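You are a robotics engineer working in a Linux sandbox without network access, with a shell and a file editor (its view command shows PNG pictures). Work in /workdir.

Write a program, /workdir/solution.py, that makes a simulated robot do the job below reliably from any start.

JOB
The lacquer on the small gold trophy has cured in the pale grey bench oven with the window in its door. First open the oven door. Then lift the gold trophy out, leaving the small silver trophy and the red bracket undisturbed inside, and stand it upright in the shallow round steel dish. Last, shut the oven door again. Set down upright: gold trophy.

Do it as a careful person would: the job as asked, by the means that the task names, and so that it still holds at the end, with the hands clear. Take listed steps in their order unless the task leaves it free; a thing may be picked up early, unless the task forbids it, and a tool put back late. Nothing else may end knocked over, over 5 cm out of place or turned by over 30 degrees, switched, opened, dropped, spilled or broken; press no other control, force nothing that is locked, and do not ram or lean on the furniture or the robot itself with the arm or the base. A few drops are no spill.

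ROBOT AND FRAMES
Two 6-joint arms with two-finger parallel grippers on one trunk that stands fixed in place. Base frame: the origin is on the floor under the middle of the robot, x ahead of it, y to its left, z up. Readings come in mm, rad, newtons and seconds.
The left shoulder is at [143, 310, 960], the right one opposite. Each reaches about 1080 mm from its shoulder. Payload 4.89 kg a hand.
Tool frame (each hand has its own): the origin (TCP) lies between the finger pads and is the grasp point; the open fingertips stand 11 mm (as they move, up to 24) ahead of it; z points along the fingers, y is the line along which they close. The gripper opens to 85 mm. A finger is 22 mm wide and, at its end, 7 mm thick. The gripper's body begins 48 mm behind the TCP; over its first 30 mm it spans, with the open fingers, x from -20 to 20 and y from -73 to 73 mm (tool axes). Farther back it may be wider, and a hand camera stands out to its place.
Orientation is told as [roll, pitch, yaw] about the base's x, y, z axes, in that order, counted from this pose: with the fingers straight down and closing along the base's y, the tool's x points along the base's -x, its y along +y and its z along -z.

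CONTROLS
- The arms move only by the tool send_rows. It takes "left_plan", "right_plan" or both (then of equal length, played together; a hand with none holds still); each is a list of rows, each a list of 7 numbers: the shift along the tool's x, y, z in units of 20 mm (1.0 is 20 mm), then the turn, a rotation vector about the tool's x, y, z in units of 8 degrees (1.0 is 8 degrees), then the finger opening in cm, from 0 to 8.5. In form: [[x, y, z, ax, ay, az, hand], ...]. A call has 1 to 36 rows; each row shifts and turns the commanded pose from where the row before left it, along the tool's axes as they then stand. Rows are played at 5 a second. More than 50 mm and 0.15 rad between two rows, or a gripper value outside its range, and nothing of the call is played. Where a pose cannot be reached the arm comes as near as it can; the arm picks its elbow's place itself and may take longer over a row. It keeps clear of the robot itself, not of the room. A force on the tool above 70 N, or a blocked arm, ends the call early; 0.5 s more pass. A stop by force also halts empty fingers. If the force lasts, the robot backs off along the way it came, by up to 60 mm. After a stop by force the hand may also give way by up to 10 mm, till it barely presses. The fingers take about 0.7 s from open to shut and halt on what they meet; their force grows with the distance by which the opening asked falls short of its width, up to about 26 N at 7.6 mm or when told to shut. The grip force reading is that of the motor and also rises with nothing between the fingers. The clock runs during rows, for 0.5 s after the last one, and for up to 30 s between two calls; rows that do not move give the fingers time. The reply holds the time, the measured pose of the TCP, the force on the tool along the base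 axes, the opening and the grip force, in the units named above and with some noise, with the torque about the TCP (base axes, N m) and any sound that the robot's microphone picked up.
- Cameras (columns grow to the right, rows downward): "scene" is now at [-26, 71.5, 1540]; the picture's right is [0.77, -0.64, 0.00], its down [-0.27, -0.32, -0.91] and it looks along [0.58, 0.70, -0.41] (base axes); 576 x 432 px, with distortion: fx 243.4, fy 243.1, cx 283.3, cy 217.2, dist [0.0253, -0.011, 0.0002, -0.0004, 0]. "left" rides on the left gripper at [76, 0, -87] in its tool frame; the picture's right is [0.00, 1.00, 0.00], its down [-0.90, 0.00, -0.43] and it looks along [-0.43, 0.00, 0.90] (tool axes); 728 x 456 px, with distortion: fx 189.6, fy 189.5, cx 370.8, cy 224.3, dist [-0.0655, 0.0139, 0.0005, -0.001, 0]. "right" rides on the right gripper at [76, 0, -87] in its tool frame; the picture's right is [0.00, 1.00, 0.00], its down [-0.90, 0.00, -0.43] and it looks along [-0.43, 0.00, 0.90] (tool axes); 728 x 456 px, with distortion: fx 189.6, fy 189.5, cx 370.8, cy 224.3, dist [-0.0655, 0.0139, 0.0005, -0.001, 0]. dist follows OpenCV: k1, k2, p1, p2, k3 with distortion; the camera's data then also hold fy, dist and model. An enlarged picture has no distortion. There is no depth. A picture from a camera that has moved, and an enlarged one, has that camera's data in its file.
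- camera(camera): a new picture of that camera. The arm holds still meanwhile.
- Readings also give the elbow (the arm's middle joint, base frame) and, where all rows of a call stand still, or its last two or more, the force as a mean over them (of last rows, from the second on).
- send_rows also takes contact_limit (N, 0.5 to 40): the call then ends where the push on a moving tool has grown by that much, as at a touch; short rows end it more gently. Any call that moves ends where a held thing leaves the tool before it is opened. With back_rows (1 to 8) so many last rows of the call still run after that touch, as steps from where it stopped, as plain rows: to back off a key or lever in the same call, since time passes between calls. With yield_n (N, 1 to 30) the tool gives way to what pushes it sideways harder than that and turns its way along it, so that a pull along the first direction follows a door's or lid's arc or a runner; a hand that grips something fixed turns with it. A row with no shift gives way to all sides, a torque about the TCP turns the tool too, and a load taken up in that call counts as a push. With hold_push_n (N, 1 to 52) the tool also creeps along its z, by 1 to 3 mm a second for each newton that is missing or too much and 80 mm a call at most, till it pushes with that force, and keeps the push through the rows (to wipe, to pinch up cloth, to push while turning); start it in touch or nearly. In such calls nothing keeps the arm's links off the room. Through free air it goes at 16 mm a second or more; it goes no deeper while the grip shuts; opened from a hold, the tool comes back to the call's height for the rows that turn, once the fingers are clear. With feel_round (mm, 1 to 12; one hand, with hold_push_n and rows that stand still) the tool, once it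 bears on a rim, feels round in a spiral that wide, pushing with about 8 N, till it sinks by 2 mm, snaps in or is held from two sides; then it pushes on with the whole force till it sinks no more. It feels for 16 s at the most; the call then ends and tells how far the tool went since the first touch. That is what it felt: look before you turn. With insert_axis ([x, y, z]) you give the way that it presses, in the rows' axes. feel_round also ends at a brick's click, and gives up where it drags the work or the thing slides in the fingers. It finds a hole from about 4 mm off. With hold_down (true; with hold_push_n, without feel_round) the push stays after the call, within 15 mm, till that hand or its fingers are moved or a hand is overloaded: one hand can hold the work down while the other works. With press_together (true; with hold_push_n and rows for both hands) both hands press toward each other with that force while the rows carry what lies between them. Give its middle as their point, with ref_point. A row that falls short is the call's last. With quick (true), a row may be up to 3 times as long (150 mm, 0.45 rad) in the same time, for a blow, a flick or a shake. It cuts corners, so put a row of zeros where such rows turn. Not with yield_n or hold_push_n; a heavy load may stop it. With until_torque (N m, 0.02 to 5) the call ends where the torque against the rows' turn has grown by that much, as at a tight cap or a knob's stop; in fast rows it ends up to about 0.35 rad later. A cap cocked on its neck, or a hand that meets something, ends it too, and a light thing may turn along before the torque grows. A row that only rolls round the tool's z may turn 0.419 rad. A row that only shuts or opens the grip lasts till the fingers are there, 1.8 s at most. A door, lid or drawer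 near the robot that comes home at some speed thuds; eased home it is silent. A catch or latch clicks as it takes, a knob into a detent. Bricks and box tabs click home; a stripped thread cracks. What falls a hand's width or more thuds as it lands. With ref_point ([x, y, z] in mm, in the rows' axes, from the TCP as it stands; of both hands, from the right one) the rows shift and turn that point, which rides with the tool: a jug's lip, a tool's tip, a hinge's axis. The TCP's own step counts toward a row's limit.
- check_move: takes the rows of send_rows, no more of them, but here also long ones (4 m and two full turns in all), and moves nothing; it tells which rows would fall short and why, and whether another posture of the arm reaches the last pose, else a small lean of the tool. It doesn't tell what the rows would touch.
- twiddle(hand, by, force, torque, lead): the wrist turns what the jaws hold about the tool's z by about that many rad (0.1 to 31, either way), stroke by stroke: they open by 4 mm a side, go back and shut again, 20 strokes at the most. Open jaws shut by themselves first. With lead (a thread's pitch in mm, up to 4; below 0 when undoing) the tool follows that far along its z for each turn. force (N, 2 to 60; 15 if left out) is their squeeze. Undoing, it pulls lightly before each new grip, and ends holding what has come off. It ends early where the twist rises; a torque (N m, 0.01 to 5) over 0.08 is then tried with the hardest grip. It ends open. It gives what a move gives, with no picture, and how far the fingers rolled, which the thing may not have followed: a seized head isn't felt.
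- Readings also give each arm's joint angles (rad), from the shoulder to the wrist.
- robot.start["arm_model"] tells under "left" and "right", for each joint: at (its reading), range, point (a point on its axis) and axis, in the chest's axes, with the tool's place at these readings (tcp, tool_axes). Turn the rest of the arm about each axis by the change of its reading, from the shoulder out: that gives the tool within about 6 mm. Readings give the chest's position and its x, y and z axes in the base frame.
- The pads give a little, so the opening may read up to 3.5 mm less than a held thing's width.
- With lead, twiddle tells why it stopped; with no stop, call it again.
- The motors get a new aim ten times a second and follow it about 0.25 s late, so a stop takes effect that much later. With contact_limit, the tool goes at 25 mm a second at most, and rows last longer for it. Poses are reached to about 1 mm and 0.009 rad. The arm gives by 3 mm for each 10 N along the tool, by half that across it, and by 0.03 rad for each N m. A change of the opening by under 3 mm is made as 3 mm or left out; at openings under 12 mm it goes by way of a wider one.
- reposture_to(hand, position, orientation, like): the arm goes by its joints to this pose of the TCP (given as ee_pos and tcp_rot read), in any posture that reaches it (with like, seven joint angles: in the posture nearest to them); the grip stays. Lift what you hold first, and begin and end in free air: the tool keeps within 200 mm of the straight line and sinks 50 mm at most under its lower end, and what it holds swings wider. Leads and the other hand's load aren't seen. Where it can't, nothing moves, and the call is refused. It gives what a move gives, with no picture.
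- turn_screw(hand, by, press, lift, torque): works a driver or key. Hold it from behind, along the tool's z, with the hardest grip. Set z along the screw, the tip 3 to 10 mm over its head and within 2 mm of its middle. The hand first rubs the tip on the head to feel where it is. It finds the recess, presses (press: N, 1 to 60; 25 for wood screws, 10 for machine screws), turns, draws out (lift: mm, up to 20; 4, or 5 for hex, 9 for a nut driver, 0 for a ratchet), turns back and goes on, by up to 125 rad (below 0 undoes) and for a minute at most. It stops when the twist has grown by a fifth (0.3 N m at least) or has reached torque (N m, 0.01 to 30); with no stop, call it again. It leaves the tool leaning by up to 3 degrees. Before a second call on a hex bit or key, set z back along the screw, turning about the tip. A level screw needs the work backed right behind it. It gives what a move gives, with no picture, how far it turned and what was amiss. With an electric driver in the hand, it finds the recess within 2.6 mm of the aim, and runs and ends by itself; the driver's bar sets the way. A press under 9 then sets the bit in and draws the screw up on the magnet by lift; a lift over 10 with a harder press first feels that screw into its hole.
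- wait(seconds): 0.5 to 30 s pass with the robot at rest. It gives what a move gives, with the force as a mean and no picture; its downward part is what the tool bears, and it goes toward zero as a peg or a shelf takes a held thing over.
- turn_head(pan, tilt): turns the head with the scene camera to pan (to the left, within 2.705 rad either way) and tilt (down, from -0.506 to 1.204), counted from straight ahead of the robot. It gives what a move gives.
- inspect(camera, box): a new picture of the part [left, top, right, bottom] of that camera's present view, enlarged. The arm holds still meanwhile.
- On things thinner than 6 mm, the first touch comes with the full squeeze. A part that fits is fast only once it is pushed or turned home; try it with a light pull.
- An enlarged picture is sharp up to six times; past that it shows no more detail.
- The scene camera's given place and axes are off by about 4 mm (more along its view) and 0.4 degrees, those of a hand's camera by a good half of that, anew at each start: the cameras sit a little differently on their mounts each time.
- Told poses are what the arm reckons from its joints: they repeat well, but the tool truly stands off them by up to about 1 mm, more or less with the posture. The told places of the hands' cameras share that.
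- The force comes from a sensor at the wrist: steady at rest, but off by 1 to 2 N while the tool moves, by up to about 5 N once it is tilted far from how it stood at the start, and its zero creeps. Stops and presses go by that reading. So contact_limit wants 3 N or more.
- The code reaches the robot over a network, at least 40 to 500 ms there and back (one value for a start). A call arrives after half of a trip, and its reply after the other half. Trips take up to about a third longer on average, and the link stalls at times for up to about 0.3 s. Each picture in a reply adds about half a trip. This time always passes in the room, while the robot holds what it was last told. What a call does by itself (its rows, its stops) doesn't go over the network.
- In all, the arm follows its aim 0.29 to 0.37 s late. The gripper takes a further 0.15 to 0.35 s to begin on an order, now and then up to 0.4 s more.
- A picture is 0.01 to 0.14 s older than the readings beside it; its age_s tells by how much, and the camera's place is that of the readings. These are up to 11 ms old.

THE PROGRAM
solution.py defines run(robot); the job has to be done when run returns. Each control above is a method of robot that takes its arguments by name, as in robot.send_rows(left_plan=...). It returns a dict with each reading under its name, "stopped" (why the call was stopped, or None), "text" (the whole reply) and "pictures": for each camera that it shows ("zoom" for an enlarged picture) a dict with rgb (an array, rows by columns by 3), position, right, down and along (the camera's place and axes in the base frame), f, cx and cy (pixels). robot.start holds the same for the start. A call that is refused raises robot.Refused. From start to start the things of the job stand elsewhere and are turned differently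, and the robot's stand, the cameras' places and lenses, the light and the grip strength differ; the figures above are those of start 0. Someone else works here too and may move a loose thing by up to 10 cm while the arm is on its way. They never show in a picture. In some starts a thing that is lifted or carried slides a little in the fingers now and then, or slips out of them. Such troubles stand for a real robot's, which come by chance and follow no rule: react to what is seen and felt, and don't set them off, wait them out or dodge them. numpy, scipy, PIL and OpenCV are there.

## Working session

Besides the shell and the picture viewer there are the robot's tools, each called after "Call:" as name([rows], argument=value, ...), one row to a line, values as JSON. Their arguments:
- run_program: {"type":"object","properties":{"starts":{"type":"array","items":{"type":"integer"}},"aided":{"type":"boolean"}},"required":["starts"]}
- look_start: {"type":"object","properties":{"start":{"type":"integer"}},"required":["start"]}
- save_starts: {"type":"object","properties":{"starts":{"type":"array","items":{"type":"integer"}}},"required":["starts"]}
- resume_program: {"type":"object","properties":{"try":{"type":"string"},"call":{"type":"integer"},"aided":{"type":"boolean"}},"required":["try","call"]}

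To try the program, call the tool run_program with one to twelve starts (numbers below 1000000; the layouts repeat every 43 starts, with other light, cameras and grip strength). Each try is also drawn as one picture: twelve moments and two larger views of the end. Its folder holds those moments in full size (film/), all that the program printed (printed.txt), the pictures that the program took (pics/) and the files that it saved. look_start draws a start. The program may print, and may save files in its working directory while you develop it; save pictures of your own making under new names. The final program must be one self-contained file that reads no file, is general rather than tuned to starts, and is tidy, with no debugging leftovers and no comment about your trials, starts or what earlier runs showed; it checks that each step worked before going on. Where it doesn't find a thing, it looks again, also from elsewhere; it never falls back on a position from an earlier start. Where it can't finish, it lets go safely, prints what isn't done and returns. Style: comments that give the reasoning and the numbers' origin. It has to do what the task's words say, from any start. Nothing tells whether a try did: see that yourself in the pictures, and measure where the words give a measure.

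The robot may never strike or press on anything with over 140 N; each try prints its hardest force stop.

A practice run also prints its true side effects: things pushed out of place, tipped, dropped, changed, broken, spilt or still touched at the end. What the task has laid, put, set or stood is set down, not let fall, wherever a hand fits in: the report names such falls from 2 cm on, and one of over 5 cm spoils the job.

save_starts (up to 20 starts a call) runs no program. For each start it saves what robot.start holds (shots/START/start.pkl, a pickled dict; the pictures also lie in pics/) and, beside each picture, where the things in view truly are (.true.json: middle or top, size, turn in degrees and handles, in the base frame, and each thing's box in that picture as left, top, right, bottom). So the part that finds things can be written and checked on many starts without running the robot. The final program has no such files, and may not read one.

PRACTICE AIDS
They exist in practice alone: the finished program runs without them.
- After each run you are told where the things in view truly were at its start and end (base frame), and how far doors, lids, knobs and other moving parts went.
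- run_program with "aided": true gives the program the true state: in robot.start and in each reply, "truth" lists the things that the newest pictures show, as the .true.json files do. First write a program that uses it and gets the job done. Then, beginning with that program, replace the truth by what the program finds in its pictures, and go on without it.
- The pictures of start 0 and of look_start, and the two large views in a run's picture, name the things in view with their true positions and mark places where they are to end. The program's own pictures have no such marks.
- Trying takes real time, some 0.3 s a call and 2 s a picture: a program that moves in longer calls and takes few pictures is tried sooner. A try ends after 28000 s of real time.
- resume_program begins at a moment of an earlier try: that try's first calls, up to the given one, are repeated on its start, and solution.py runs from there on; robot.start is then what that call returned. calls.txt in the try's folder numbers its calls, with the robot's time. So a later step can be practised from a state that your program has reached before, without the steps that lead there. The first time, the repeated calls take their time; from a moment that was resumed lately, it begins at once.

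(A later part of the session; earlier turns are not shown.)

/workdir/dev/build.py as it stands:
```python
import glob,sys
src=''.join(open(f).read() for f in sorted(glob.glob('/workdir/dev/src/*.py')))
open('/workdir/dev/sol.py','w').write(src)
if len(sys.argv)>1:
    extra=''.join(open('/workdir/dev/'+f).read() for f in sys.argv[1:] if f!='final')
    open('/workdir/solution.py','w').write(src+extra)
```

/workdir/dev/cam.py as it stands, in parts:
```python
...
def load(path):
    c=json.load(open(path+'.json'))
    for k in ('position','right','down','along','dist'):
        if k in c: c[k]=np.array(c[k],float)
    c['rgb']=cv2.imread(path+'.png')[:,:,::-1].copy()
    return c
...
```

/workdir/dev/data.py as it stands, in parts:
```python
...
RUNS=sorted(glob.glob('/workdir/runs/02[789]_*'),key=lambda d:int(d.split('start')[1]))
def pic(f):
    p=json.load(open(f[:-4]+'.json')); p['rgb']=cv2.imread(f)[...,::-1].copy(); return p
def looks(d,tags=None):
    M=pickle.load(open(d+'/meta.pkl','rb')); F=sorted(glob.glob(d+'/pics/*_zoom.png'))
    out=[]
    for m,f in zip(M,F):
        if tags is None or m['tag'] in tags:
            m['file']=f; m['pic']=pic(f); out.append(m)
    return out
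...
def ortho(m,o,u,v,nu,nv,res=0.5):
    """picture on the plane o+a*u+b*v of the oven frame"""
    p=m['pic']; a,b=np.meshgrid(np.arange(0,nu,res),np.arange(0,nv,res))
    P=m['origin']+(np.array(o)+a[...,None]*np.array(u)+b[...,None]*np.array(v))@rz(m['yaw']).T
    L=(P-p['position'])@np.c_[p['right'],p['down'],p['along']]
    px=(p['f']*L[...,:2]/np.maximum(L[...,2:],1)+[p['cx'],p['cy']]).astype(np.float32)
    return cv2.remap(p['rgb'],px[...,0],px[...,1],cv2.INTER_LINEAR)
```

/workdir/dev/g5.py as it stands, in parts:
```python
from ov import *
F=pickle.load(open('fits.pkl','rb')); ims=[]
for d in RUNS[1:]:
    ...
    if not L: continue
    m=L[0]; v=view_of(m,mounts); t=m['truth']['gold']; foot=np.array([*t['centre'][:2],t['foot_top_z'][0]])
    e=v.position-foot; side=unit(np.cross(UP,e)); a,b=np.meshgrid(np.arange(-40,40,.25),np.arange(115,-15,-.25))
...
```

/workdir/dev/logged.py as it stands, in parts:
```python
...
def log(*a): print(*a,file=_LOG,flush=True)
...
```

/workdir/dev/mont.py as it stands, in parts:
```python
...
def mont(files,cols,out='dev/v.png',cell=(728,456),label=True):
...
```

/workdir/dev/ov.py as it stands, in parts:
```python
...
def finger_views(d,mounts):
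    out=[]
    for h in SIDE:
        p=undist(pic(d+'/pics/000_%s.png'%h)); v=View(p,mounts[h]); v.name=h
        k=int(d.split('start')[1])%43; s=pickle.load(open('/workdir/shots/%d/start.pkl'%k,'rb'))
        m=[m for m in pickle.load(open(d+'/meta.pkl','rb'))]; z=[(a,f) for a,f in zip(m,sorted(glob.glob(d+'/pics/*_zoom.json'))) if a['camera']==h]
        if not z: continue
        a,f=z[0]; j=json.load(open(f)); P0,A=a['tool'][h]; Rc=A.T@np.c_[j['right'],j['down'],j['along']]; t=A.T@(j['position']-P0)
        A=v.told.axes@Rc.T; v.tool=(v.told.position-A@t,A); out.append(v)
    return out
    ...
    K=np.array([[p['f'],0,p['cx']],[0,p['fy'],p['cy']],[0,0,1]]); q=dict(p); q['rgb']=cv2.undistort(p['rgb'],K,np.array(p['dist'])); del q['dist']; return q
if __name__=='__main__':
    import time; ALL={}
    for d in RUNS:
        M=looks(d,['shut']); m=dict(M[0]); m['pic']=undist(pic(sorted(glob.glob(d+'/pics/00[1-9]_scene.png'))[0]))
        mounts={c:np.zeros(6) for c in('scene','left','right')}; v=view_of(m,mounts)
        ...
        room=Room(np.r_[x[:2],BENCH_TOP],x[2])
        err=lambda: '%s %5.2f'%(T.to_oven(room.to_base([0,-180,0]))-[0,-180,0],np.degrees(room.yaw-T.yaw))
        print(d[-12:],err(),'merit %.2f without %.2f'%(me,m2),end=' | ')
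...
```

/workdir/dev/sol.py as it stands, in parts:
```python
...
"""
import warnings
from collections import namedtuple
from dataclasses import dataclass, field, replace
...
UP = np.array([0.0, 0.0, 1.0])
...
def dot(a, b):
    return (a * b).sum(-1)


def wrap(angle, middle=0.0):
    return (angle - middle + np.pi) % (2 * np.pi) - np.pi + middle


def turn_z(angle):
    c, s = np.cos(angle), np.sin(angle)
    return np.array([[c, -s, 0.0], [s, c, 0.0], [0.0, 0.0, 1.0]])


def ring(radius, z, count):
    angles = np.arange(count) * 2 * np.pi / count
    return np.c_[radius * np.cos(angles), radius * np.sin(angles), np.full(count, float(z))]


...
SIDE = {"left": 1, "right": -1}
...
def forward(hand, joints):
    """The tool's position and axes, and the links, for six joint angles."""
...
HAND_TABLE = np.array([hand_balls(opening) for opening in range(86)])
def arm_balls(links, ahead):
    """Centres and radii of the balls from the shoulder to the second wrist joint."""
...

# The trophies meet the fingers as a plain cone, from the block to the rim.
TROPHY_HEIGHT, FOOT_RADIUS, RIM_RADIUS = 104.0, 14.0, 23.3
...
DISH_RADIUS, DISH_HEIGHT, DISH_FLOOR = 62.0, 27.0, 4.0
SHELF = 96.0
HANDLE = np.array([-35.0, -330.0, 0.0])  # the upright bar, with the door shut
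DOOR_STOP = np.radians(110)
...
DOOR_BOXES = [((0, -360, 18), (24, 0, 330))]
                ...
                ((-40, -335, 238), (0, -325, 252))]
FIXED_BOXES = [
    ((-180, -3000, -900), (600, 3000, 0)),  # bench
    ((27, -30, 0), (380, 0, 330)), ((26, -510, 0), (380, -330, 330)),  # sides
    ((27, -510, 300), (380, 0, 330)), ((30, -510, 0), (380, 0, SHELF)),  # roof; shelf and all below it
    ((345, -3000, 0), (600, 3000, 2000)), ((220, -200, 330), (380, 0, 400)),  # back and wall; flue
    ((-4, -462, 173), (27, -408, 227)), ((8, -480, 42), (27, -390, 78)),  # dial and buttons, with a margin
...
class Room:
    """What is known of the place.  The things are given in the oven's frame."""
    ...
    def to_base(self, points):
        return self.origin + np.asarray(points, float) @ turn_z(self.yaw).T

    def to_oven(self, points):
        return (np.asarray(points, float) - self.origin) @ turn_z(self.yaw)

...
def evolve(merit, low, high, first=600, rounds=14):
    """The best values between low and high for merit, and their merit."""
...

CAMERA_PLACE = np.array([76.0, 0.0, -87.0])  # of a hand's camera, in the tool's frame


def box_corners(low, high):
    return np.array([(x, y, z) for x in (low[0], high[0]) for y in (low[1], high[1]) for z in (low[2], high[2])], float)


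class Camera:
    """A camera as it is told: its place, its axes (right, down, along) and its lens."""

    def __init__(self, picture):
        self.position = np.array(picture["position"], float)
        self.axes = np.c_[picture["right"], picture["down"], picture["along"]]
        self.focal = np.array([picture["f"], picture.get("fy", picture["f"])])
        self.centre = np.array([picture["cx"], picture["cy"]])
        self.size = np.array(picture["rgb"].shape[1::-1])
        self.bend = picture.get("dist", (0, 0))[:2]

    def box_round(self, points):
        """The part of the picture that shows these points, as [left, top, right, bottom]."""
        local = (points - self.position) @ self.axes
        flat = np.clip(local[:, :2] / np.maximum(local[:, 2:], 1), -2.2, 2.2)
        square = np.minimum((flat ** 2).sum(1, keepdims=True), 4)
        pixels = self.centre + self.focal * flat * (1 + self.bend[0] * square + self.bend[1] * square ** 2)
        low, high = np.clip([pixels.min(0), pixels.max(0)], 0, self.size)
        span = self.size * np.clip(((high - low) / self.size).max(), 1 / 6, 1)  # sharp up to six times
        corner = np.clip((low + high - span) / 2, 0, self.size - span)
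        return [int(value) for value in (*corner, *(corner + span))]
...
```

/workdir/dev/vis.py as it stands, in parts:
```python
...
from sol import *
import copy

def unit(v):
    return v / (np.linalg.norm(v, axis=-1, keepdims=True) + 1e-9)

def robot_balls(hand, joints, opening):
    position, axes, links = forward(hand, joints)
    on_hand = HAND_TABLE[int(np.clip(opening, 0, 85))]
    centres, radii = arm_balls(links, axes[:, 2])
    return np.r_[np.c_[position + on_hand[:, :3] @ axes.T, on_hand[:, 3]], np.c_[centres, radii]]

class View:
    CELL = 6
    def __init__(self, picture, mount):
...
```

View /workdir/dev/v.png

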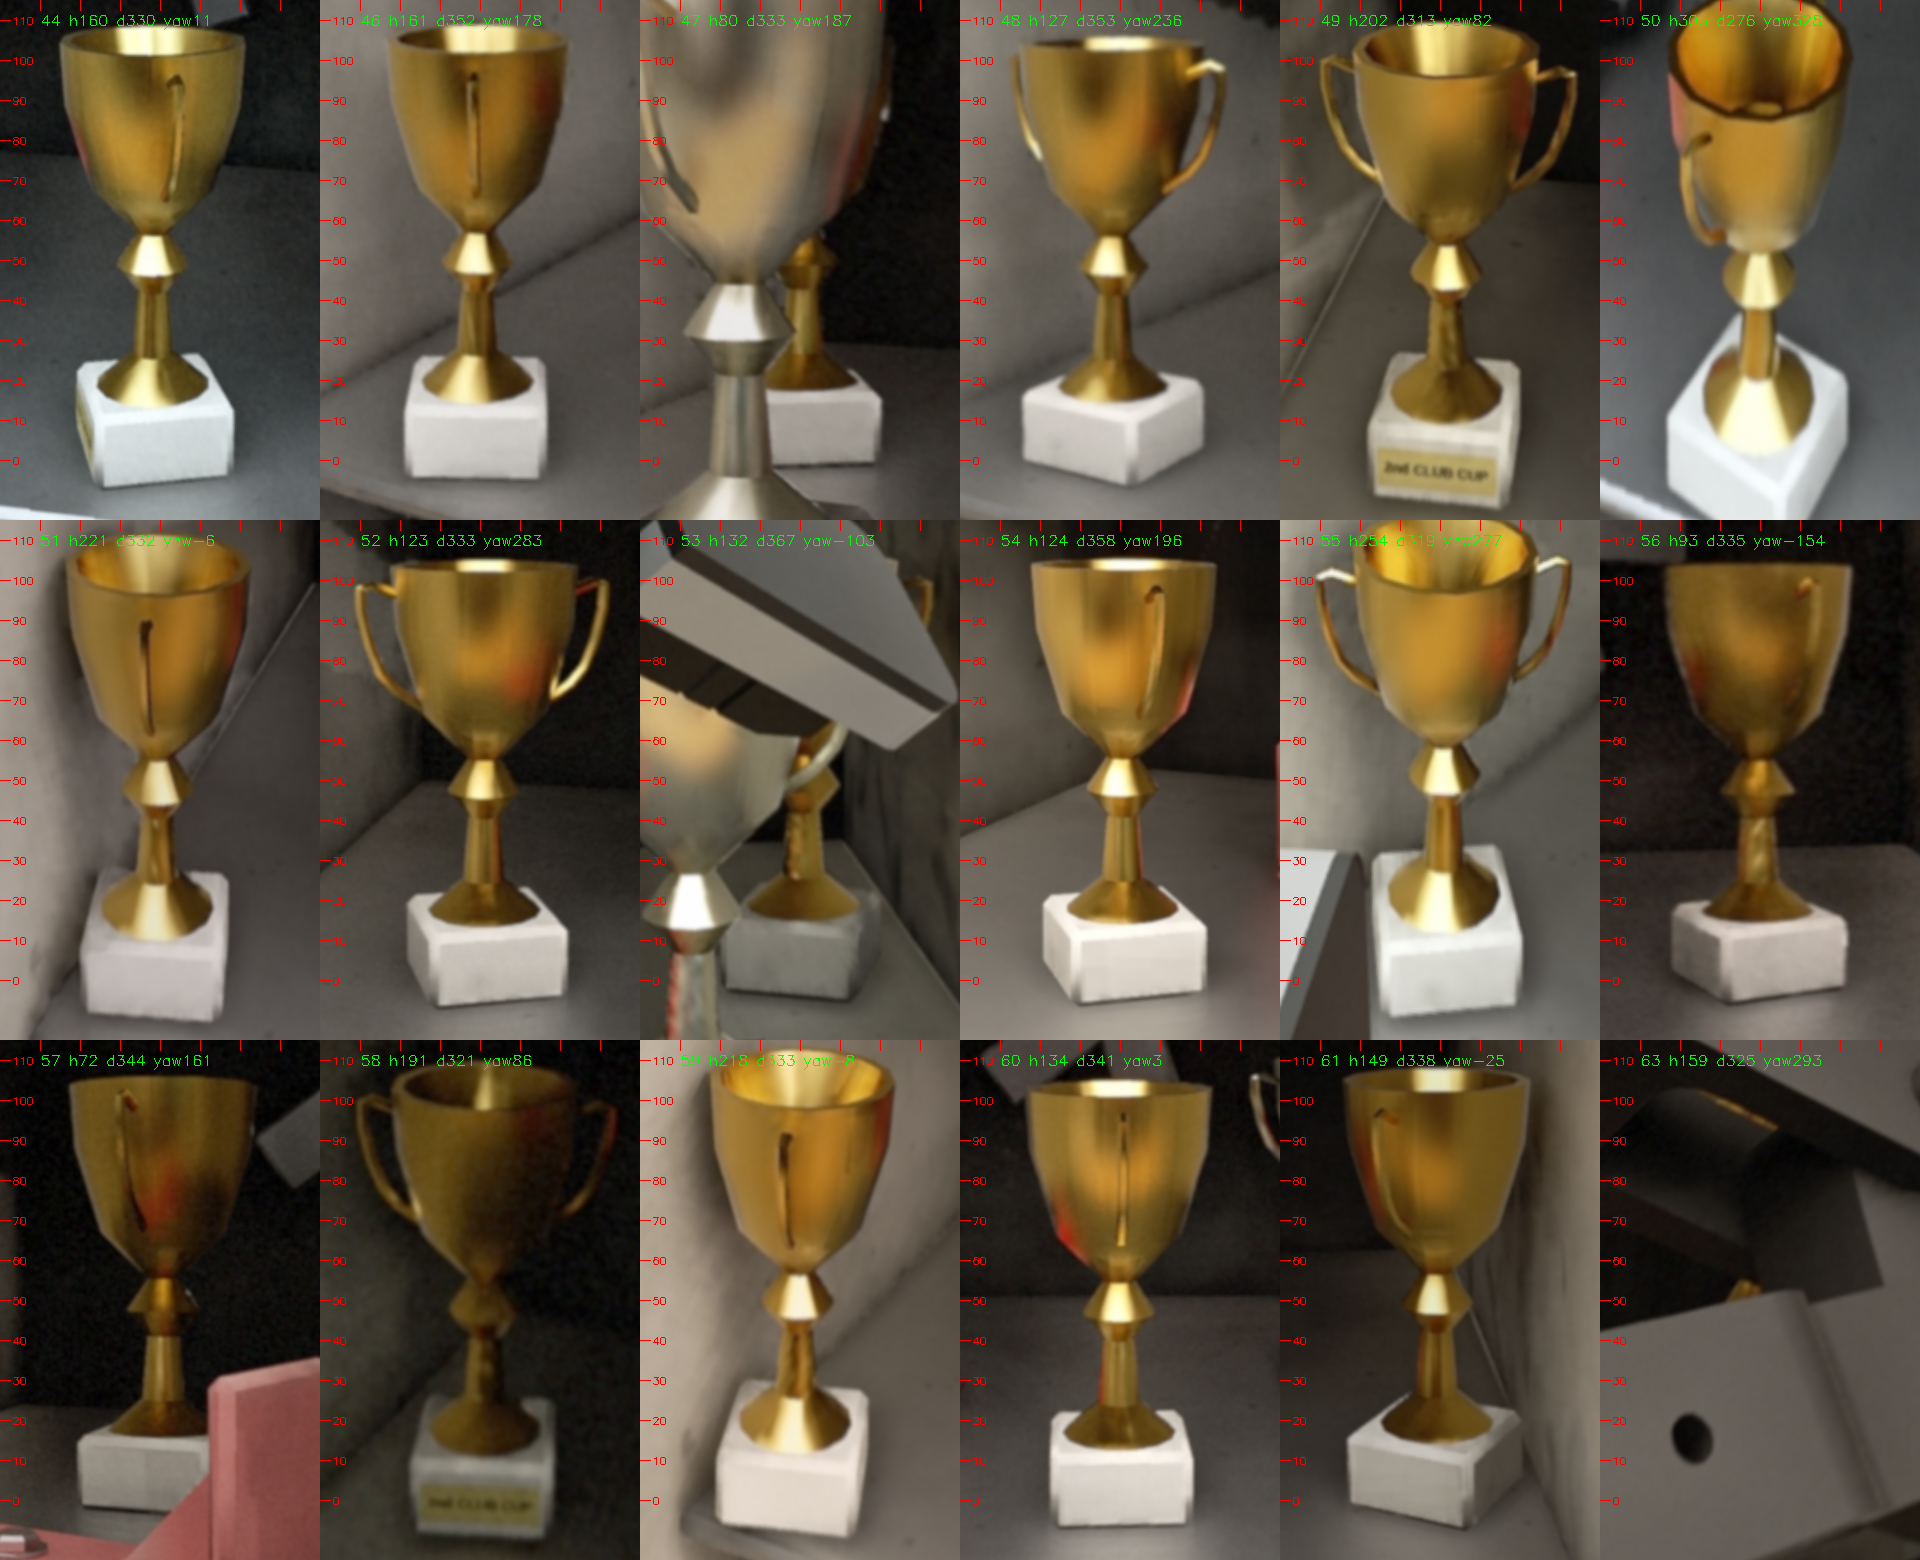

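```bash
cd /workdir/dev; cat > src/4_sight.py <<'EOF'


# ---------------------------------------------------------------------------
# Pictures.  A thing is found by laying its known shape over the pictures and
# asking where its edges and colours fit.  Only differences between the
# logarithms of colours are used, so light and colour cast matter little.
# ---------------------------------------------------------------------------

CAMERA_PLACE = np.array([76.0, 0.0, -87.0])  # of a hand's camera, in the tool's frame


class Camera:
    """A camera as it is told: its place, its axes (right, down, along) and its lens."""

    def __init__(self, picture):
        self.position = np.array(picture["position"], float)
        self.axes = np.c_[picture["right"], picture["down"], picture["along"]]
        self.focal = np.array([picture["f"], picture.get("fy", picture["f"])])
        self.centre = np.array([picture["cx"], picture["cy"]])
        self.size = np.array(picture["rgb"].shape[1::-1])
        self.bend = picture.get("dist", (0, 0))[:2]

    def pixels(self, points):
        local = (points - self.position) @ self.axes
        flat = np.clip(local[:, :2] / np.maximum(local[:, 2:], 1), -2.2, 2.2)
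        square = np.minimum((flat ** 2).sum(1, keepdims=True), 4)
        return self.centre + self.focal * flat * (1 + self.bend[0] * square + self.bend[1] * square ** 2)

    def box_round(self, points):
        """The part of the picture that shows these points, as [left, top, right, bottom]."""
        pixels = self.pixels(points)
        low, high = np.clip([pixels.min(0), pixels.max(0)], 0, self.size)
        span = self.size * np.clip(((high - low) / self.size).max(), 1 / 6, 1)  # sharp up to six times
        corner = np.clip((low + high - span) / 2, 0, self.size - span)
        return [int(value) for value in (*corner, *(corner + span))]


class View:
    """An enlarged picture, asked about points of the oven's frame.

    mount: how far the camera truly sits off its told place (shift, then turn, in
    its own axes).  It and the room are shared, and get better as pictures come in.
    """
    CELL = 6  # pixels to a cell of the map of what is hidden

    def __init__(self, name, picture, mount, room):
        self.name, self.told, self.mount, self.room = name, Camera(picture), mount, room
        self.door = room.door
        self.rgb = cv2.GaussianBlur(picture["rgb"].astype(np.float32), (0, 0), 0.8)
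        cells = np.dstack(np.meshgrid(*(np.arange(self.CELL / 2, n + self.CELL, self.CELL) for n in self.told.size)))
        self.rays = unit(np.dstack([(cells - self.told.centre) / self.told.focal, np.ones(cells.shape[:2])]))
        self.free = np.full(cells.shape[:2], np.inf)  # how far one can see along each ray

    @property
    def eye(self):
        return self.room.to_oven(self.told.position + self.told.axes @ self.mount[:3])

    @property
    def axes(self):
        return turn_z(-self.room.yaw) @ self.told.axes @ Rotation.from_rotvec(self.mount[3:]).as_matrix()

    def behind(self, screens):
        """The same view with these balls in the way."""
        view = copy.copy(self)
        view.free = self.free.copy()
        for centre, radius in zip((screens[:, :3] - self.eye) @ self.axes, screens[:, 3]):
            if np.linalg.norm(centre) > radius + 18:  # the nearer ones are the camera's own housing
                along = self.rays @ centre
                hit = (along > 0) & (centre @ centre - along ** 2 < radius ** 2)
                view.free[hit] = np.minimum(view.free[hit], along[hit])
        return view

    def mind_oven(self):
        """Let the oven and its door hide what is well behind them, though not their own edges."""
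        for frame, boxes in ((np.eye(3), CASE_BOXES), (turn_z(-self.door), DOOR_BOXES)):
            eye, rays = self.eye @ frame, self.rays @ self.axes.T @ frame + 1e-9
            for box in boxes:
                near, far = np.sort((np.array(box)[:, None, None] - eye) / rays, axis=0)
                enter, leave = near.max(-1), far.min(-1)
                self.free = np.where((0 < enter) & (enter < leave), np.minimum(self.free, enter + 35), self.free)

    def sample(self, points):
        """The colours at these points, and whether the points can be seen."""
        x, y, z = np.float32(self.axes.T) @ np.float32(points - self.eye).reshape(-1, 3).T
        (fx, fy), (cx, cy), (width, height) = np.float32([self.told.focal, self.told.centre, self.told.size])
        u = np.clip(cx + fx * x / np.maximum(z, 1e-3), 0, width - 1)
        v = np.clip(cy + fy * y / np.maximum(z, 1e-3), 0, height - 1)
        seen = (u > 1) & (u < width - 2) & (v > 1) & (v < height - 2)
        seen &= x * x + y * y + z * z < self.free[v.astype(int) // self.CELL, u.astype(int) // self.CELL] ** 2
        maps = (np.resize(part, (len(part) // 1024 + 1, 1024)) for part in (u, v))  # remap wants short rows
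        colours = cv2.remap(self.rgb, *maps, cv2.INTER_LINEAR).reshape(-1, 3)[:len(u)]
        return colours.reshape(points.shape), seen.reshape(points.shape[:-1])

    def tones(self, points):
        """As sample, in logarithms; the 15 keeps the grain of dark parts from counting."""
        colours, seen = self.sample(points)
        return np.log(colours + 15), seen


def lightness(tones):
    return tones @ np.float32([0.33, 0.34, 0.33])


def yellowness(tones):
    return tones @ np.float32([0.5, 0.5, -1])


def redness(tones):
    return tones @ np.float32([1, -1, 0])


def difference(a, b):
    """How unlike two tones are, up to that of a plain edge."""
    return np.minimum(np.sqrt((a - b) ** 2 @ np.float32([0.33, 0.34, 0.33])), 0.4)


def grid(*axes):
    return np.stack(np.meshgrid(*axes, indexing="ij"), -1).reshape(-1, len(axes)).astype(float)


def search(merit, axes, tries=4):
    """The best few places on a grid, well apart, each bettered within its cell."""
    values = grid(*axes)
    merits = np.concatenate([merit(part) for part in np.array_split(values, len(values) // 1000 + 1)])
    steps = np.array([np.ptp(axis[:2]) for axis in axes])
    found = []
    for _ in range(tries):
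        best = values[merits.argmax()]
        found.append(evolve(merit, best - steps, best + steps, 100, 3))
        merits[(np.abs(values - best) <= 2.5 * steps).all(1)] = -np.inf
    return [values for values, _ in sorted(found, key=lambda pair: -pair[1])]


def placed(points, places):
    """A shape's points for each of many places [x, y, z, turn about z]."""
    x, y, z, angle = places.T[..., None]
    c, s = np.cos(angle), np.sin(angle)
    return np.stack([x + c * points[:, 0] - s * points[:, 1], y + s * points[:, 0] + c * points[:, 1],
                     z + points[:, 2]], -1)


# -- the oven and the cameras' mounts ----------------------------------------

def rectangle(left, right, bottom, top, x, deeper, inset):
    corners = np.array([(x, left, bottom), (x, left, top), (x, right, top), (x, right, bottom)])
    return [(a + inset * unit(b - a), b - inset * unit(b - a), deeper) for a, b in zip(corners, np.roll(corners, -1, 0))]


# Straight edges between pale and dark, measured in pictures to about 0.5 mm: from,
# to (the dark is on the right), and how much deeper in x the edge lies when seen
# from its dark side, which shows the window's reveal, for one.
PANEL_EDGES = rectangle(-386, -483.2, 266, 302.8, 27.3, -2, 4) + [((27.5, -385, 17.7), (27.5, -500, 17.7), 0)]
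DOOR_EDGES = rectangle(-55, -303.2, 72.5, 275.9, 0, 22.8, 18) + [((-1.4, -10, 19.5), (-1.4, -350, 19.5), 0)]
MOUTH_EDGES = [((28, -30.8, 110), (28, -30.8, 290), 2), ((25.7, -40, 301), (25.7, -320, 301), 0),
               ((28.4, -329.3, 290), (28.4, -329.3, 110), 2.3), ((49.7, -60, 91.3), (49.7, -300, 91.3), 0)]
# The same for one wide open finger and the palm, in the tool's frame; the other side is its mirror.
FINGER_EDGES = [((12, 43.4, 5), (12, 43.4, -23), 0), ((-10, 42.3, -15), (-10, 42.3, 5), 0),
                ((-7, 42.4, 10.5), (9, 42.4, 10.5), 0), ((12, 43.4, -27.1), (12, 46.9, -27.1), 0),
                ((12, 6, -49.5), (12, 13, -49.5), 0), ((12, 52, -4), (12, 52, -21), 0)]
FINGER_EDGES += [(np.multiply(b, (1, -1, 1)), np.multiply(a, (1, -1, 1)), 0) for a, b, _ in FINGER_EDGES]
BUTTONS = np.array([(15.0, -410, 60), (15, -460, 60)])  # green, red

# How far off the cameras are said to be, split over the axes.
MOUNT_ERRORS = {"scene": (2.3, 2.3, 5, 0.004, 0.004, 0.004),
                "left": (1.4, 1.4, 3.3, 0.0025, 0.0025, 0.0025), "right": (1.4, 1.4, 3.3, 0.0025, 0.0025, 0.0025)}


def edge_points(edges, eye, spacing=12):
    """Points along straight edges, each with the direction across the line of sight toward the dark."""
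    points, normals = [], []
    for start, end, deeper in edges:
        along = np.subtract(end, start)
        line = np.linspace(start, end, int(np.linalg.norm(along) / spacing) + 2)
        line[:, 0] += deeper * (np.cross(along, (-1, 0, 0)) @ (eye - start) > 0)
        points.append(line)
        normals.append(unit(np.cross(along, eye - line)))
    return np.vstack(points), np.vstack(normals)


def spot_oven(view):
    """The rough place [x, y, z, yaw] of the shut oven in the frame of the view's room, or None."""
    points, normals = (part[::3] for part in edge_points(PANEL_EDGES + DOOR_EDGES, np.array([-800, -250, 600])))

    def merit(places, gap=14):
        (paint, seen), (dark, seen_too), (buttons, lit) = (
            view.tones(placed(part, places)) for part in (points - gap * normals, points + gap * normals, BUTTONS))
        seen &= seen_too
        white = (paint * seen[..., None]).sum(1, keepdims=True) / (seen.sum(1)[:, None, None] + 1e-6)
        steps = np.clip(lightness(paint - dark), -0.3, 0.7) - 0.5 * np.abs(paint - white).max(-1)
        signals = np.clip(redness(buttons - white) * (-1, 1), -0.2, 0.6)
        return (steps * seen).mean(1) + 0.4 * (signals * lit).mean(1)

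    # Anywhere at bench height within the arms' reach, turned more or less toward the robot.
    rough = search(merit, [np.arange(200, 1200, 20), np.arange(-1000, 1300, 20), [BENCH_TOP], np.arange(-1.3, 1.4, 0.2)])
    scope = np.array([50, 50, 0, 0.2])
    place, worth = max((evolve(lambda places: merit(places, 6), near - scope, near + scope) for near in rough[:2]),
                       key=lambda pair: pair[1])
    return place if worth > 0.33 else None  # the oven in full view is worth 0.85, clutter up to 0.25


def edge_offsets(view, points, normals, reach):
    """How far along its normal each edge from pale to dark is found, and how sure that is (0 to 1)."""
    steps = np.linspace(-reach, reach, 33)
    colours, seen = view.sample(points[:, None] + steps[:, None] * normals[:, None])
    grey = colours.mean(-1)
    drops = (grey[:, :-4] - grey[:, 4:]) / (grey.mean(1, keepdims=True) + 10) * (1 - 0.5 * (steps[2:-2] / reach) ** 2)
    best = 1 + drops[:, 1:-1].argmax(1)
    a, b, c = (drops[np.arange(len(points)), best + k] for k in (-1, 0, 1))
    between = np.clip(0.5 * (a - c) / np.minimum(a - 2 * b + c, -1e-9), -1, 1)  # the top of a parabola
    clear = seen.all(1) & (b >= np.maximum(np.maximum(a, c), 0.08))
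    return steps[best + 2] + between * (steps[1] - steps[0]), clear * np.minimum(b / 0.3, 1), seen.all(1)


def fit_oven(room, mounts, views, finger_views, reaches):
    """Better the oven's place and the cameras' mounts together, from the edges in all these views.

    finger_views: views of a hand's own open fingers, each with the tool's position
    and axes.  Returns the share of the oven's edges in view that fit in the end.
    """
    spread = np.r_[1000, 1000, 0.7, 1, np.concatenate([MOUNT_ERRORS[name] for name in mounts])]
    for reach in reaches:
        sights = []  # view, points, normals, whether they move with the oven
        for view, position, axes in finger_views:
            position, axes = room.to_oven(position), turn_z(-room.yaw) @ axes
            points, normals = edge_points(FINGER_EDGES, (view.eye - position) @ axes, 4)
            sights.append((view, position + points @ axes.T, normals @ axes.T, False))
        sights += [(view, *edge_points(PANEL_EDGES + (MOUTH_EDGES if view.door else DOOR_EDGES), view.eye), True)
                   for view in views]
        rows, offsets, weights, counted = [], [], [], []
        for view, points, normals, on_oven in sights:
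            offset, sure, seen = edge_offsets(view, points, normals, reach if on_oven else reach / 2)
            by_oven = np.c_[normals, np.cross(points, normals)[:, 2]] * on_oven
            by_mount = -np.c_[normals @ view.axes, np.cross(points - view.eye, normals) @ view.axes]
            rows.append(np.hstack([by_oven] + [by_mount * (name == view.name) for name in mounts]))
            offsets.append(offset)
            weights.append(sure / (2.0 if on_oven else 0.6) ** 2)  # the oven's edges share the arm's own error
            counted.append(seen & on_oven)
        rows, offsets, weights, counted = map(np.concatenate, (rows, offsets, weights, counted))
        now = np.r_[0, 0, room.origin[2] - BENCH_TOP, 0, np.concatenate(list(mounts.values()))]
        change = np.zeros(len(now))
        for _ in range(5):  # least squares, with less and less trust in what does not fit
            trust = weights / (1 + ((offsets - rows @ change) / (reach / 4)) ** 2)
            change = np.linalg.solve(rows.T @ (trust[:, None] * rows) + np.diag(spread ** -2.0),
                                     rows.T @ (trust * offsets) - now / spread ** 2)
        room.origin, room.yaw = room.to_base(change[:3]), room.yaw + change[3]
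        for mount, part in zip(mounts.values(), change[4:].reshape(-1, 6)):
            mount += part
    fits = (np.abs(offsets - rows @ change) < 1.5) & (weights > 0)
    return (fits & counted).sum() / max(counted.sum(), 1)


# -- the loose things ----------------------------------------------------------

def rim_outline(centres, axes, radius, angles, eye):
    """Points of circles, at angles from their far side, with outward directions across the line of sight."""
    away = (centres - eye)[:, None]
    sideways = unit(np.cross(axes[:, None], away))
    far = np.cross(sideways, axes[:, None])
    c, s = np.cos(angles)[:, None], np.sin(angles)[:, None]
    outward = c * far + s * sideways
    normals = unit(np.cross(c * sideways - s * far, away + radius * outward))
    return centres[:, None] + radius * outward, normals * np.sign(dot(normals, outward))[..., None]


def trophy_profile():
    """Radius, height and the outward normal's two parts, along a trophy's foot, stem, knob and cup."""
    corners = np.array([(14, 18), (5, 26), (4, 42), (9, 48), (4, 56), (15.5, 67), (21.5, 85), (23.5, 104)])
    return np.array([(*(a + (b - a) * (k + 0.5) / count), *(unit(b - a)[::-1] * (1, -1)))
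                     for a, b, count in zip(corners, corners[1:], (2, 3, 1, 1, 2, 3, 3)) for k in range(count)]).T


PROFILE = trophy_profile()


def trophy_outline(feet, axes, eye):
    """The outline of trophies as seen from eye: points, outward directions, and which points count."""
    radius, height, outward, upward = PROFILE
    toward = eye - feet
    rise = dot(toward, axes)[:, None]
    across = toward - rise * axes
    distance = np.linalg.norm(across, axis=1, keepdims=True)
    near, sideways = (across / distance)[:, None], np.cross(axes, across / distance)[:, None]
    # The line of sight grazes a cone where its normal is square to it.
    cosine = (outward * radius - upward * (rise - height)) / (outward * distance)
    grazed = np.abs(cosine) < 0.85
    cosine = np.clip(cosine, -1, 1)[..., None]
    points, normals = [], []
    for side in (1, -1):
        radial = cosine * near + side * np.sqrt(1 - cosine ** 2) * sideways
        points.append(feet[:, None] + height[:, None] * axes[:, None] + radius[:, None] * radial)
        normals.append(outward[:, None] * radial + upward[:, None] * axes[:, None])
    above = np.where(rise > TROPHY_HEIGHT, 1, -1)  # from below, the rim's near side is the outline
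    rim, out = rim_outline(feet + TROPHY_HEIGHT * axes, axes * above, RIM_RADIUS, np.linspace(-0.9, 0.9, 4), eye)
    top = (feet + TROPHY_HEIGHT * axes)[:, None]
    rim, out = top + (rim - top) * above[..., None], out * above[..., None]
    return np.hstack(points + [rim]), np.hstack(normals + [out]), np.c_[grazed, grazed, np.ones(rim.shape[:2], bool)]


def edge_fit(view, points, normals, gap):
    """For each point: how much more the picture changes across the outline than beside it.

    Also the tones just inside and outside, and whether the point is in view.
    """
    (inside, seen), (outside, seen_too), (beyond, _) = (view.tones(points + k * gap * normals) for k in (-1, 1, 3))
    return difference(inside, outside) - 0.7 * difference(outside, beyond), inside, outside, seen & seen_too


def trophy_fit(views, feet, axes, gap, golden):
    """How well trophies fit, summed over the views, and how many whole views of them that makes."""
    fit = shown = 0
    for view in views:
        points, normals, counted = trophy_outline(feet, axes, view.eye)
        worth, inside, outside, seen = edge_fit(view, points, normals, gap)
        if golden:
            worth = worth + 0.6 * np.clip(yellowness(inside - outside), -0.3, 0.5)
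        fit, shown = fit + (worth * seen * counted).mean(1), shown + (seen * counted).mean(1)
    return fit, shown
EOF
python3 - <<'EOF'
import re
p='/workdir/dev/src/1_kin.py'; s=open(p).read()
s=s.replace("import warnings\n","import copy\nimport warnings\n")
s=s.replace("def wrap(","def unit(vectors):\n    return vectors / (np.linalg.norm(vectors, axis=-1, keepdims=True) + 1e-9)\n\n\ndef wrap(")
s=s.replace("def ring(","def box_corners(low, high):\n    return np.array([(x, y, z) for x in (low[0], high[0]) for y in (low[1], high[1]) for z in (low[2], high[2])], float)\n\n\ndef ring(")
open(p,'w').write(s)
p='/workdir/dev/src/2_room.py'; s=open(p).read()
s=s.replace("SHELF = 96.0\n","BENCH_TOP = 900.0  # above the floor\nSHELF = 96.0\n")
s=s.replace("""FIXED_BOXES = [
    ((-180, -3000, -900), (600, 3000, 0)),  # bench
    ((27, -30, 0), (380, 0, 330)), ((26, -510, 0), (380, -330, 330)),  # sides
    ((27, -510, 300), (380, 0, 330)), ((30, -510, 0), (380, 0, SHELF)),  # roof; shelf and all below it
""","""CASE_BOXES = [((27, -30, 0), (380, 0, 330)), ((26, -510, 0), (380, -330, 330)), ((27, -510, 300), (380, 0, 330))]
FIXED_BOXES = CASE_BOXES + [
    ((-180, -3000, -900), (600, 3000, 0)),  # bench
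    ((28, -510, 0), (380, 0, 48)), ((49, -510, 0), (380, 0, SHELF)),  # floor; shelf and all below it
""")
s=s.replace("# The trophies meet the fingers","""def robot_balls(hand, joints, opening):
    \"\"\"A whole arm as it stands, in the base frame.\"\"\"
    position, axes, links = forward(hand, joints)
    on_hand = HAND_TABLE[int(np.clip(opening, 0, 85))]
    return np.r_[np.c_[position + on_hand[:, :3] @ axes.T, on_hand[:, 3]], np.c_[arm_balls(links, axes[:, 2])]]


# The trophies meet the fingers""")
open(p,'w').write(s)
EOF
python3 build.py
cat > vz.py <<'EOF'
from data import *
from sol import *
import time
def undist(p):
    K=np.array([[p['f'],0,p['cx']],[0,p['fy'],p['cy']],[0,0,1]]); q=dict(p); q['rgb']=cv2.undistort(p['rgb'],K,np.array(p['dist'])); del q['dist']; return q
def view_of(m,mounts,room,oven=True):
    room.door=m['door']; v=View(m['camera'],m['pic'],mounts[m['camera']],room); v.m=m
    B=np.vstack([robot_balls(h,m['joints'][h],m['width'][h]) for h in SIDE]); B[:,:3]=room.to_oven(B[:,:3]); B[:,3]+=3 if m['camera']!='scene' else 10
    v=v.behind(B)
    if oven: v.mind_oven()
    return v
def finger_views(d,mounts,room):
    out=[]
    for h in SIDE:
        p=undist(pic(d+'/pics/000_%s.png'%h)); v=View(h,p,mounts[h],room)
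        m=pickle.load(open(d+'/meta.pkl','rb')); z=[(a,f) for a,f in zip(m,sorted(glob.glob(d+'/pics/*_zoom.json'))) if a['camera']==h]
        if not z: continue
        a,f=z[0]; j=json.load(open(f)); P0,A=a['tool'][h]; Rc=A.T@np.c_[j['right'],j['down'],j['along']]; t=A.T@(j['position']-P0)
        A=v.told.axes@Rc.T; out.append((v,v.told.position-A@t,A))
    return out
def pixels(v,P):
    L=(P-v.eye)@v.axes; return v.told.centre+v.told.focal*L[...,:2]/np.maximum(L[...,2:],1e-3)
def show(v,pts=None,gain=1.0):
    im=np.clip(255*(v.rgb[...,::-1]/255*gain)**0.7,0,255).astype(np.uint8).copy()
    if pts is not None:
        pts=pts.reshape(-1,3); ok=v.sample(pts)[1]
        for k,p in enumerate(pixels(v,pts)):
            if np.abs(p).max()<5000: cv2.circle(im,(int(p[0]*16),int(p[1]*16)),24,(0,255,0) if ok[k] else (0,0,255),-1,cv2.LINE_AA,4)
    cv2.putText(im,v.m['file'].split('runs/')[1].replace('/pics/',' ')[:-9]+' '+v.m['tag'],(3,14),0,0.5,(0,255,255),1)
    return im
def sheet(ims,cols,w):
    from mont import mont
    mont(ims,cols,'/workdir/dev/v.png',(w,int(w*456/728)))
def fitted(d):
    o,y,mounts=pickle.load(open('/workdir/dev/fits.pkl','rb'))[d]; return Room(o,y),mounts
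def true_foot(room,t): return room.to_oven([*t['centre'][:2],t['foot_top_z'][0]])
if __name__=='__main__':
    ALL={}
    for d in RUNS:
        M=looks(d,['shut']); m=dict(M[0]); m['pic']=undist(pic(sorted(glob.glob(d+'/pics/00[1-9]_scene.png'))[0]))
        mounts={c:np.zeros(6) for c in('scene','left','right')}; room=Room(np.zeros(3),0.); t=time.time()
        x=spot_oven(view_of(m,mounts,room,False)); T=Room(m['origin'],m['yaw']); room.origin,room.yaw=x[:3],x[3]
        err=lambda: '%s %5.2f'%(T.to_oven(room.to_base([0,-180,0]))-[0,-180,0],np.degrees(room.yaw-T.yaw))
        print(d[-2:],err(),'%.1fs'%(time.time()-t),end=' | '); FV=finger_views(d,mounts,room)
        V=[view_of(M[0],mounts,room)]; q=fit_oven(room,mounts,V,FV,(20,12,7,5)); print('%.2f'%q,end=' | ')
        V+=[view_of(m,mounts,room) for m in M[1:]]; q=fit_oven(room,mounts,V,FV,(14,9,6,4)); print(err(),'%.2f'%q,end=' | ')
        V+=[view_of(m,mounts,room) for m in looks(d,['front','inside'])]; q=fit_oven(room,mounts,V,FV,(9,6,4)); print(err(),'%.2f'%q); ALL[d]=(room.origin,room.yaw,mounts)
    pickle.dump(ALL,open('fits.pkl','wb'))
EOF
(ulimit -v 1400000; python3 vz.py)
```

```text
43 [ 7.69 -0.27  0.  ]  0.91 0.7s | 1.00 | [-0.83 -1.65 -0.73] -0.05 0.96 | [-0.85 -1.61 -0.72] -0.07 0.96
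44 [10.01 -5.61  0.  ] -0.09 0.7s | 0.96 | [ 0.16 -0.54 -0.33]  0.08 0.97 | [-0.27  0.32  0.42]  0.08 0.89
46 [ 2.57 -9.21  0.  ] -0.51 0.7s | 0.99 | [ 0.12 -0.98 -0.46] -0.14 0.98 | [-0.15 -0.42  0.04] -0.05 0.93
47 [19.09  2.87  0.  ]  0.12 0.7s | 0.96 | [1.08 0.73 0.15] -0.05 0.97 | [ 0.87 -0.19  0.36]  0.10 0.92
48 [18.76  2.91  0.  ]  0.32 0.7s | 0.99 | [-0.08  0.7   0.21]  0.15 0.98 | [-0.23  0.46  0.02]  0.28 0.93
49 [10.72  1.32  0.  ]  0.39 0.7s | 0.99 | [ 0.27 -0.34  0.26] -0.10 0.98 | [-0.05 -0.12  0.39]  0.01 0.93
50 [4.51 5.8  0.  ]  1.28 0.7s | 0.89 | [ 0.1  -0.17  0.14]  0.01 0.91 | [ 0.01 -0.27  0.  ]  0.02 0.89
51 [2.75 7.44 0.  ]  0.15 0.7s | 0.96 | [0.09 0.87 0.21] -0.02 0.97 | [-0.05  0.73  0.05]  0.08 0.91
52 [ 0.1  -3.01  0.  ]  0.33 0.7s | 0.98 | [-1.15 -1.4  -0.85]  0.04 0.97 | [-1.18 -0.55 -0.51]  0.08 0.91
53 [ -0.9 -10.2   0. ]  0.02 0.7s | 0.93 | [-0.63 -0.88 -1.17]  0.03 0.95 | [-0.38  0.4  -0.8 ]  0.05 0.84
54 [-3.4  -3.54  0.  ] -0.22 0.7s | 0.92 | [-1.   -1.73 -0.44]  0.01 0.94 | [-0.9  -0.85 -0.38]  0.04 0.91
55 [6.28 5.79 0.  ]  0.15 0.7s | 0.96 | [-0.56 -0.27 -0.15]  0.20 0.96 | [0.07 0.66 0.04]  0.08 0.87
56 [3.84 1.1  0.  ]  0.63 0.7s | 1.00 | [ 0.2   0.46 -0.51]  0.18 0.98 | [ 0.25 -0.03 -0.97]  0.17 0.92
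57 [5.78 0.45 0.  ] -0.02 0.7s | 0.99 | [ 0.29  0.18 -0.24] -0.25 0.97 | [-0.34  0.8   0.16] -0.07 0.92
58 [17.37 -5.36  0.  ]  1.04 0.7s | 0.90 | [ 0.99 -0.2   0.71]  0.21 0.93 | [0.59 0.24 1.05]  0.15 0.91
59 [18.92  5.8   0.  ]  0.95 0.7s | 0.92 | [-0.19  0.44 -0.19]  0.04 0.95 | [-0.28  0.53 -0.  ]  0.13 0.88
60 [12.03 -2.31  0.  ] -0.12 0.7s | 1.00 | [ 0.17  0.47 -0.46] -0.06 0.98 | [ 0.09 -0.72 -0.51]  0.03 0.90
61 [ 1.46 -0.06  0.  ] -0.48 0.7s | 0.95 | [0.56 0.1  0.89]  0.24 0.96 | [ 0.1  -0.01  0.57]  0.12 0.89
63 [-4.32 -0.1   0.  ] -0.36 0.7s | 0.93 | [-0.52  1.24 -0.24]  0.13 0.96 | [-0.48  0.44 -0.32]  0.17 0.92
66 [12.23 -6.94  0.  ]  0.74 0.7s | 0.98 | [ 1.21 -1.07  0.1 ] -0.05 0.97 | [ 0.33 -0.15  0.26] -0.00 0.92
70 [ 1.52 -2.29  0.  ]  0.83 0.7s | 0.92 | [-0.06 -0.32 -0.22]  0.20 0.94 | [-0.48  0.25 -0.2 ]  0.18 0.90
74 [8.59 3.02 0.  ]  1.03 0.7s | 0.99 | [ 0.23 -0.54  0.4 ]  0.04 0.98 | [ 0.32 -0.47  0.36]  0.06 0.92
```

```bash
cd /workdir/dev; cat > g6.py <<'EOF'
from vz import *
ims=[[],[],[]]
for d in RUNS[1:]:
    room,mounts=fitted(d); L=looks(d,['near','inside','ground']); T=L[0]['truth']
    if 'powdered bracket' in T:
      t=T['powdered bracket']; f=true_foot(room,t); R=turn_z(np.radians(t['yaw'])-room.yaw)
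      for m in L:
        if m['tag']=='ground': continue
        v=view_of(m,mounts,room); e=(v.eye-f)@R
        c,seen=v.sample(f+box_corners((-40,-20,0),(40,20,45))@R.T)
        if not seen.all(): continue
        if abs(e[1])>0.96*np.hypot(*e[:2]) and len(ims[0])<6 and e[2]<150:
            a,b=np.meshgrid(np.arange(-50,50,1/3),np.arange(65,-20,-1/3)); P=np.dstack([a,0*a+20*np.sign(e[1]),b]); k=0
        elif e[2]>160 and len(ims[1])<6:
            a,b=np.meshgrid(np.arange(-50,50,1/3),np.arange(42.5,-42.5,-1/3)); P=np.dstack([a,b,0*a+5]); k=1
        else: continue
        im=np.clip(255*(v.sample(f+P@R.T)[0][...,::-1]/255)**.7,0,255).astype(np.uint8).copy()
        for x in (-40,0,40): cv2.line(im,(int((x+50)*3),0),(int((x+50)*3),255),(0,255,0))
        for y in ((65*3,20*3) if k==0 else (67,187)): cv2.line(im,(0,y),(300,y),(0,255,0))
        ims[k].append(im); break
    m=[m for m in L if m['tag']=='ground'][0]; v=view_of(m,mounts,room); f=true_foot(room,T['steel parts dish'])
    a,b=np.meshgrid(np.arange(-90,90,.6),np.arange(76.5,-76.5,-.6)); im=v.sample(f+np.dstack([b,-a,0*a+27]))[0][...,::-1].astype(np.uint8).copy()
    cv2.circle(im,(150,127),int(62/.6),(0,255,0)); ims[2].append(im)
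rows=[ims[0],ims[1],ims[2][:6],ims[2][6:12],ims[2][12:18]]
cv2.imwrite('v.png',np.vstack([np.hstack([i[:255,:300] for i in r]+[np.zeros((255,300,3),np.uint8)]*(6-len(r))) for r in rows]))
EOF
(ulimit -v 1400000; python3 g6.py)
cat > g7.py <<'EOF'
from vz import *
def shelf_trophy(views,golden):
    def merit(xy,gap): 
        feet=np.c_[xy,np.full(len(xy),SHELF)]; return trophy_fit(views,feet,np.tile(UP,(len(xy),1)),gap,golden)[0]
    R=search(lambda xy:merit(xy,3),[np.arange(60,330,5),np.arange(-310,-45,5)])
    F=sorted([evolve(lambda xy:merit(xy,1.2),r-4,r+4,60,4) for r in R],key=lambda p:-p[1])
    foot=np.r_[F[0][0],SHELF]; return foot,[f[1] for f in F],trophy_fit(views,foot[None],UP[None],1.2,golden)[1][0],[np.linalg.norm(f[0]-F[0][0]) for f in F]
for d in RUNS[1:]:
    room,mounts=fitted(d); L=[m for m in looks(d,['inside','front']) if m['tag']=='inside' or m['camera']=='scene']; T=L[0]['truth']; V=[view_of(m,mounts,room) for m in L]
    t=time.time(); g,me,sh,ds=shelf_trophy(V,True); print(d[-2:],(g-true_foot(room,T['gold']))[:2],np.array(me),'%.1f'%sh,end=' | ')
    B=np.array([(0,0,92,22),(0,0,76,20),(0,0,50,10),(0,0,33,8),(0,0,12,20)])+[*g,0]
    s,me,sh,ds=shelf_trophy([v.behind(B+[0,0,0,4]) for v in V],False); print((s-true_foot(room,T['silver']))[:2],np.array(me),np.round(ds[1:]),'%.1f'%sh,'%.1fs'%(time.time()-t),np.round(s-g)[:2])
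EOF
(ulimit -v 1400000; python3 g7.py)
```

```text
44 [-1.12  0.55] [2.26 1.74 1.61 0.98] 5.0 | [-142.58   51.25] [0.75 0.73 0.66 0.56] [150. 147.   7.] 3.5 0.6s [-5.  1.]
46 [-0.01 -0.44] [2.2  1.61 1.56 1.3 ] 5.0 | [-1.15 -0.23] [1.32 0.64 0.54 0.28] [77.  8. 33.] 5.0 0.6s [ -6. -79.]
47 [2.94 0.92] [1.56 1.46 1.34 0.97] 5.0 | [2.2  0.06] [1.23 1.22 0.55 0.35] [  1. 117. 104.] 5.0 0.6s [-117.  -37.]
48 [0.37 0.77] [2.04 1.92 1.26 0.78] 5.0 | [-0.93  0.95] [1.11 0.93 0.59 0.49] [  4. 167.   8.] 5.0 0.6s [  78. -146.]
49 [-0.46 -0.07] [1.83 1.57 1.51 1.22] 5.0 | [-1.  0.] [1.11 0.75 0.72 0.63] [  6.   6. 121.] 5.0 0.6s [  -9. -122.]
50 [ 0.26 -0.03] [2.49 1.24 1.23 1.18] 5.0 | [-0.39 -0.02] [1.05 1.04 0.73 0.49] [  1. 179.  14.] 4.9 0.6s [136. 113.]
51 [-0.34  0.31] [1.89 1.4  1.3  0.98] 4.2 | [-0.13  0.38] [1.24 0.69 0.58 0.43] [ 5.  7. 86.] 5.0 0.6s [  5. -88.]
52 [-0.6  -1.23] [1.82 1.53 1.44 1.21] 5.0 | [-3.5  -1.11] [1.17 1.04 0.67 0.58] [  4.   8. 144.] 5.0 0.6s [116. -79.]
53 [ 0.87 -0.28] [1.   0.87 0.87 0.75] 5.0 | [-1.18  0.04] [0.84 0.68 0.41 0.39] [  3.  32. 101.] 5.0 0.6s [-99.  36.]
54 [-0.72 -1.47] [2.2  1.92 1.29 1.25] 5.0 | [-1.43 -1.65] [1.12 0.92 0.64 0.61] [  3. 144.   9.] 5.0 0.6s [  75. -120.]
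55 [-0.26  1.12] [1.41 1.13 1.09 0.96] 4.2 | [-0.43  0.68] [0.84 0.7  0.69 0.43] [  7.   6. 247.] 5.0 0.6s [  92. -228.]
56 [-0.58  0.62] [2.08 1.72 1.42 1.25] 5.0 | [-0.42  0.47] [1.11 0.83 0.73 0.48] [  3. 110.  18.] 5.0 0.6s [-84.  76.]
57 [-0.21  0.5 ] [1.8  1.56 1.5  1.02] 5.0 | [-0.64  0.15] [0.88 0.82 0.67 0.59] [  5.   8. 161.] 5.0 0.6s [ -60. -152.]
58 [-0.47  1.1 ] [1.68 1.6  1.44 1.16] 4.9 | [-0.36  0.5 ] [1.36 1.   0.7  0.47] [  4. 226. 213.] 5.0 0.6s [-150. -174.]
59 [-0.87  0.43] [1.55 1.2  1.05 0.74] 4.2 | [-0.4  -0.03] [1.09 0.7  0.62 0.4 ] [ 6.  7. 31.] 5.0 0.6s [  72. -193.]
60 [ 0.15 -0.61] [2.18 1.7  1.64 1.21] 5.0 | [ 0.71 -1.76] [1.03 0.76 0.76 0.71] [  7.   5. 129.] 5.0 0.6s [102. -74.]
61 [ 0.42 -0.15] [1.84 1.72 1.27 0.69] 5.0 | [ 1.28 -0.26] [1.13 0.64 0.64 0.52] [ 10.   4. 183.] 4.9 0.6s [-37. 181.]
63 [-2.13  1.3 ] [1.74 1.61 1.42 1.3 ] 5.0 | [-0.45  0.08] [1.2  1.17 0.57 0.52] [  1. 121.  11.] 5.0 0.6s [ -18. -120.]
66 [-0.43 -0.38] [1.55 1.31 1.17 1.  ] 5.0 | [ 0.69 -0.14] [0.91 0.71 0.61 0.51] [  5.   7. 104.] 5.0 0.6s [-59. -89.]
70 [0.41 0.08] [2.36 1.32 1.28 0.99] 4.8 | [-1.11  0.55] [1.09 0.8  0.56 0.4 ] [  6. 213.  30.] 5.0 0.6s [ 146. -153.]
74 [ 1.04 -0.62] [2.13 1.53 1.47 1.13] 5.0 | [ 0.96 -0.59] [1.2  0.91 0.76 0.62] [  6.   6. 199.] 5.0 0.6s [ 129. -146.]
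```

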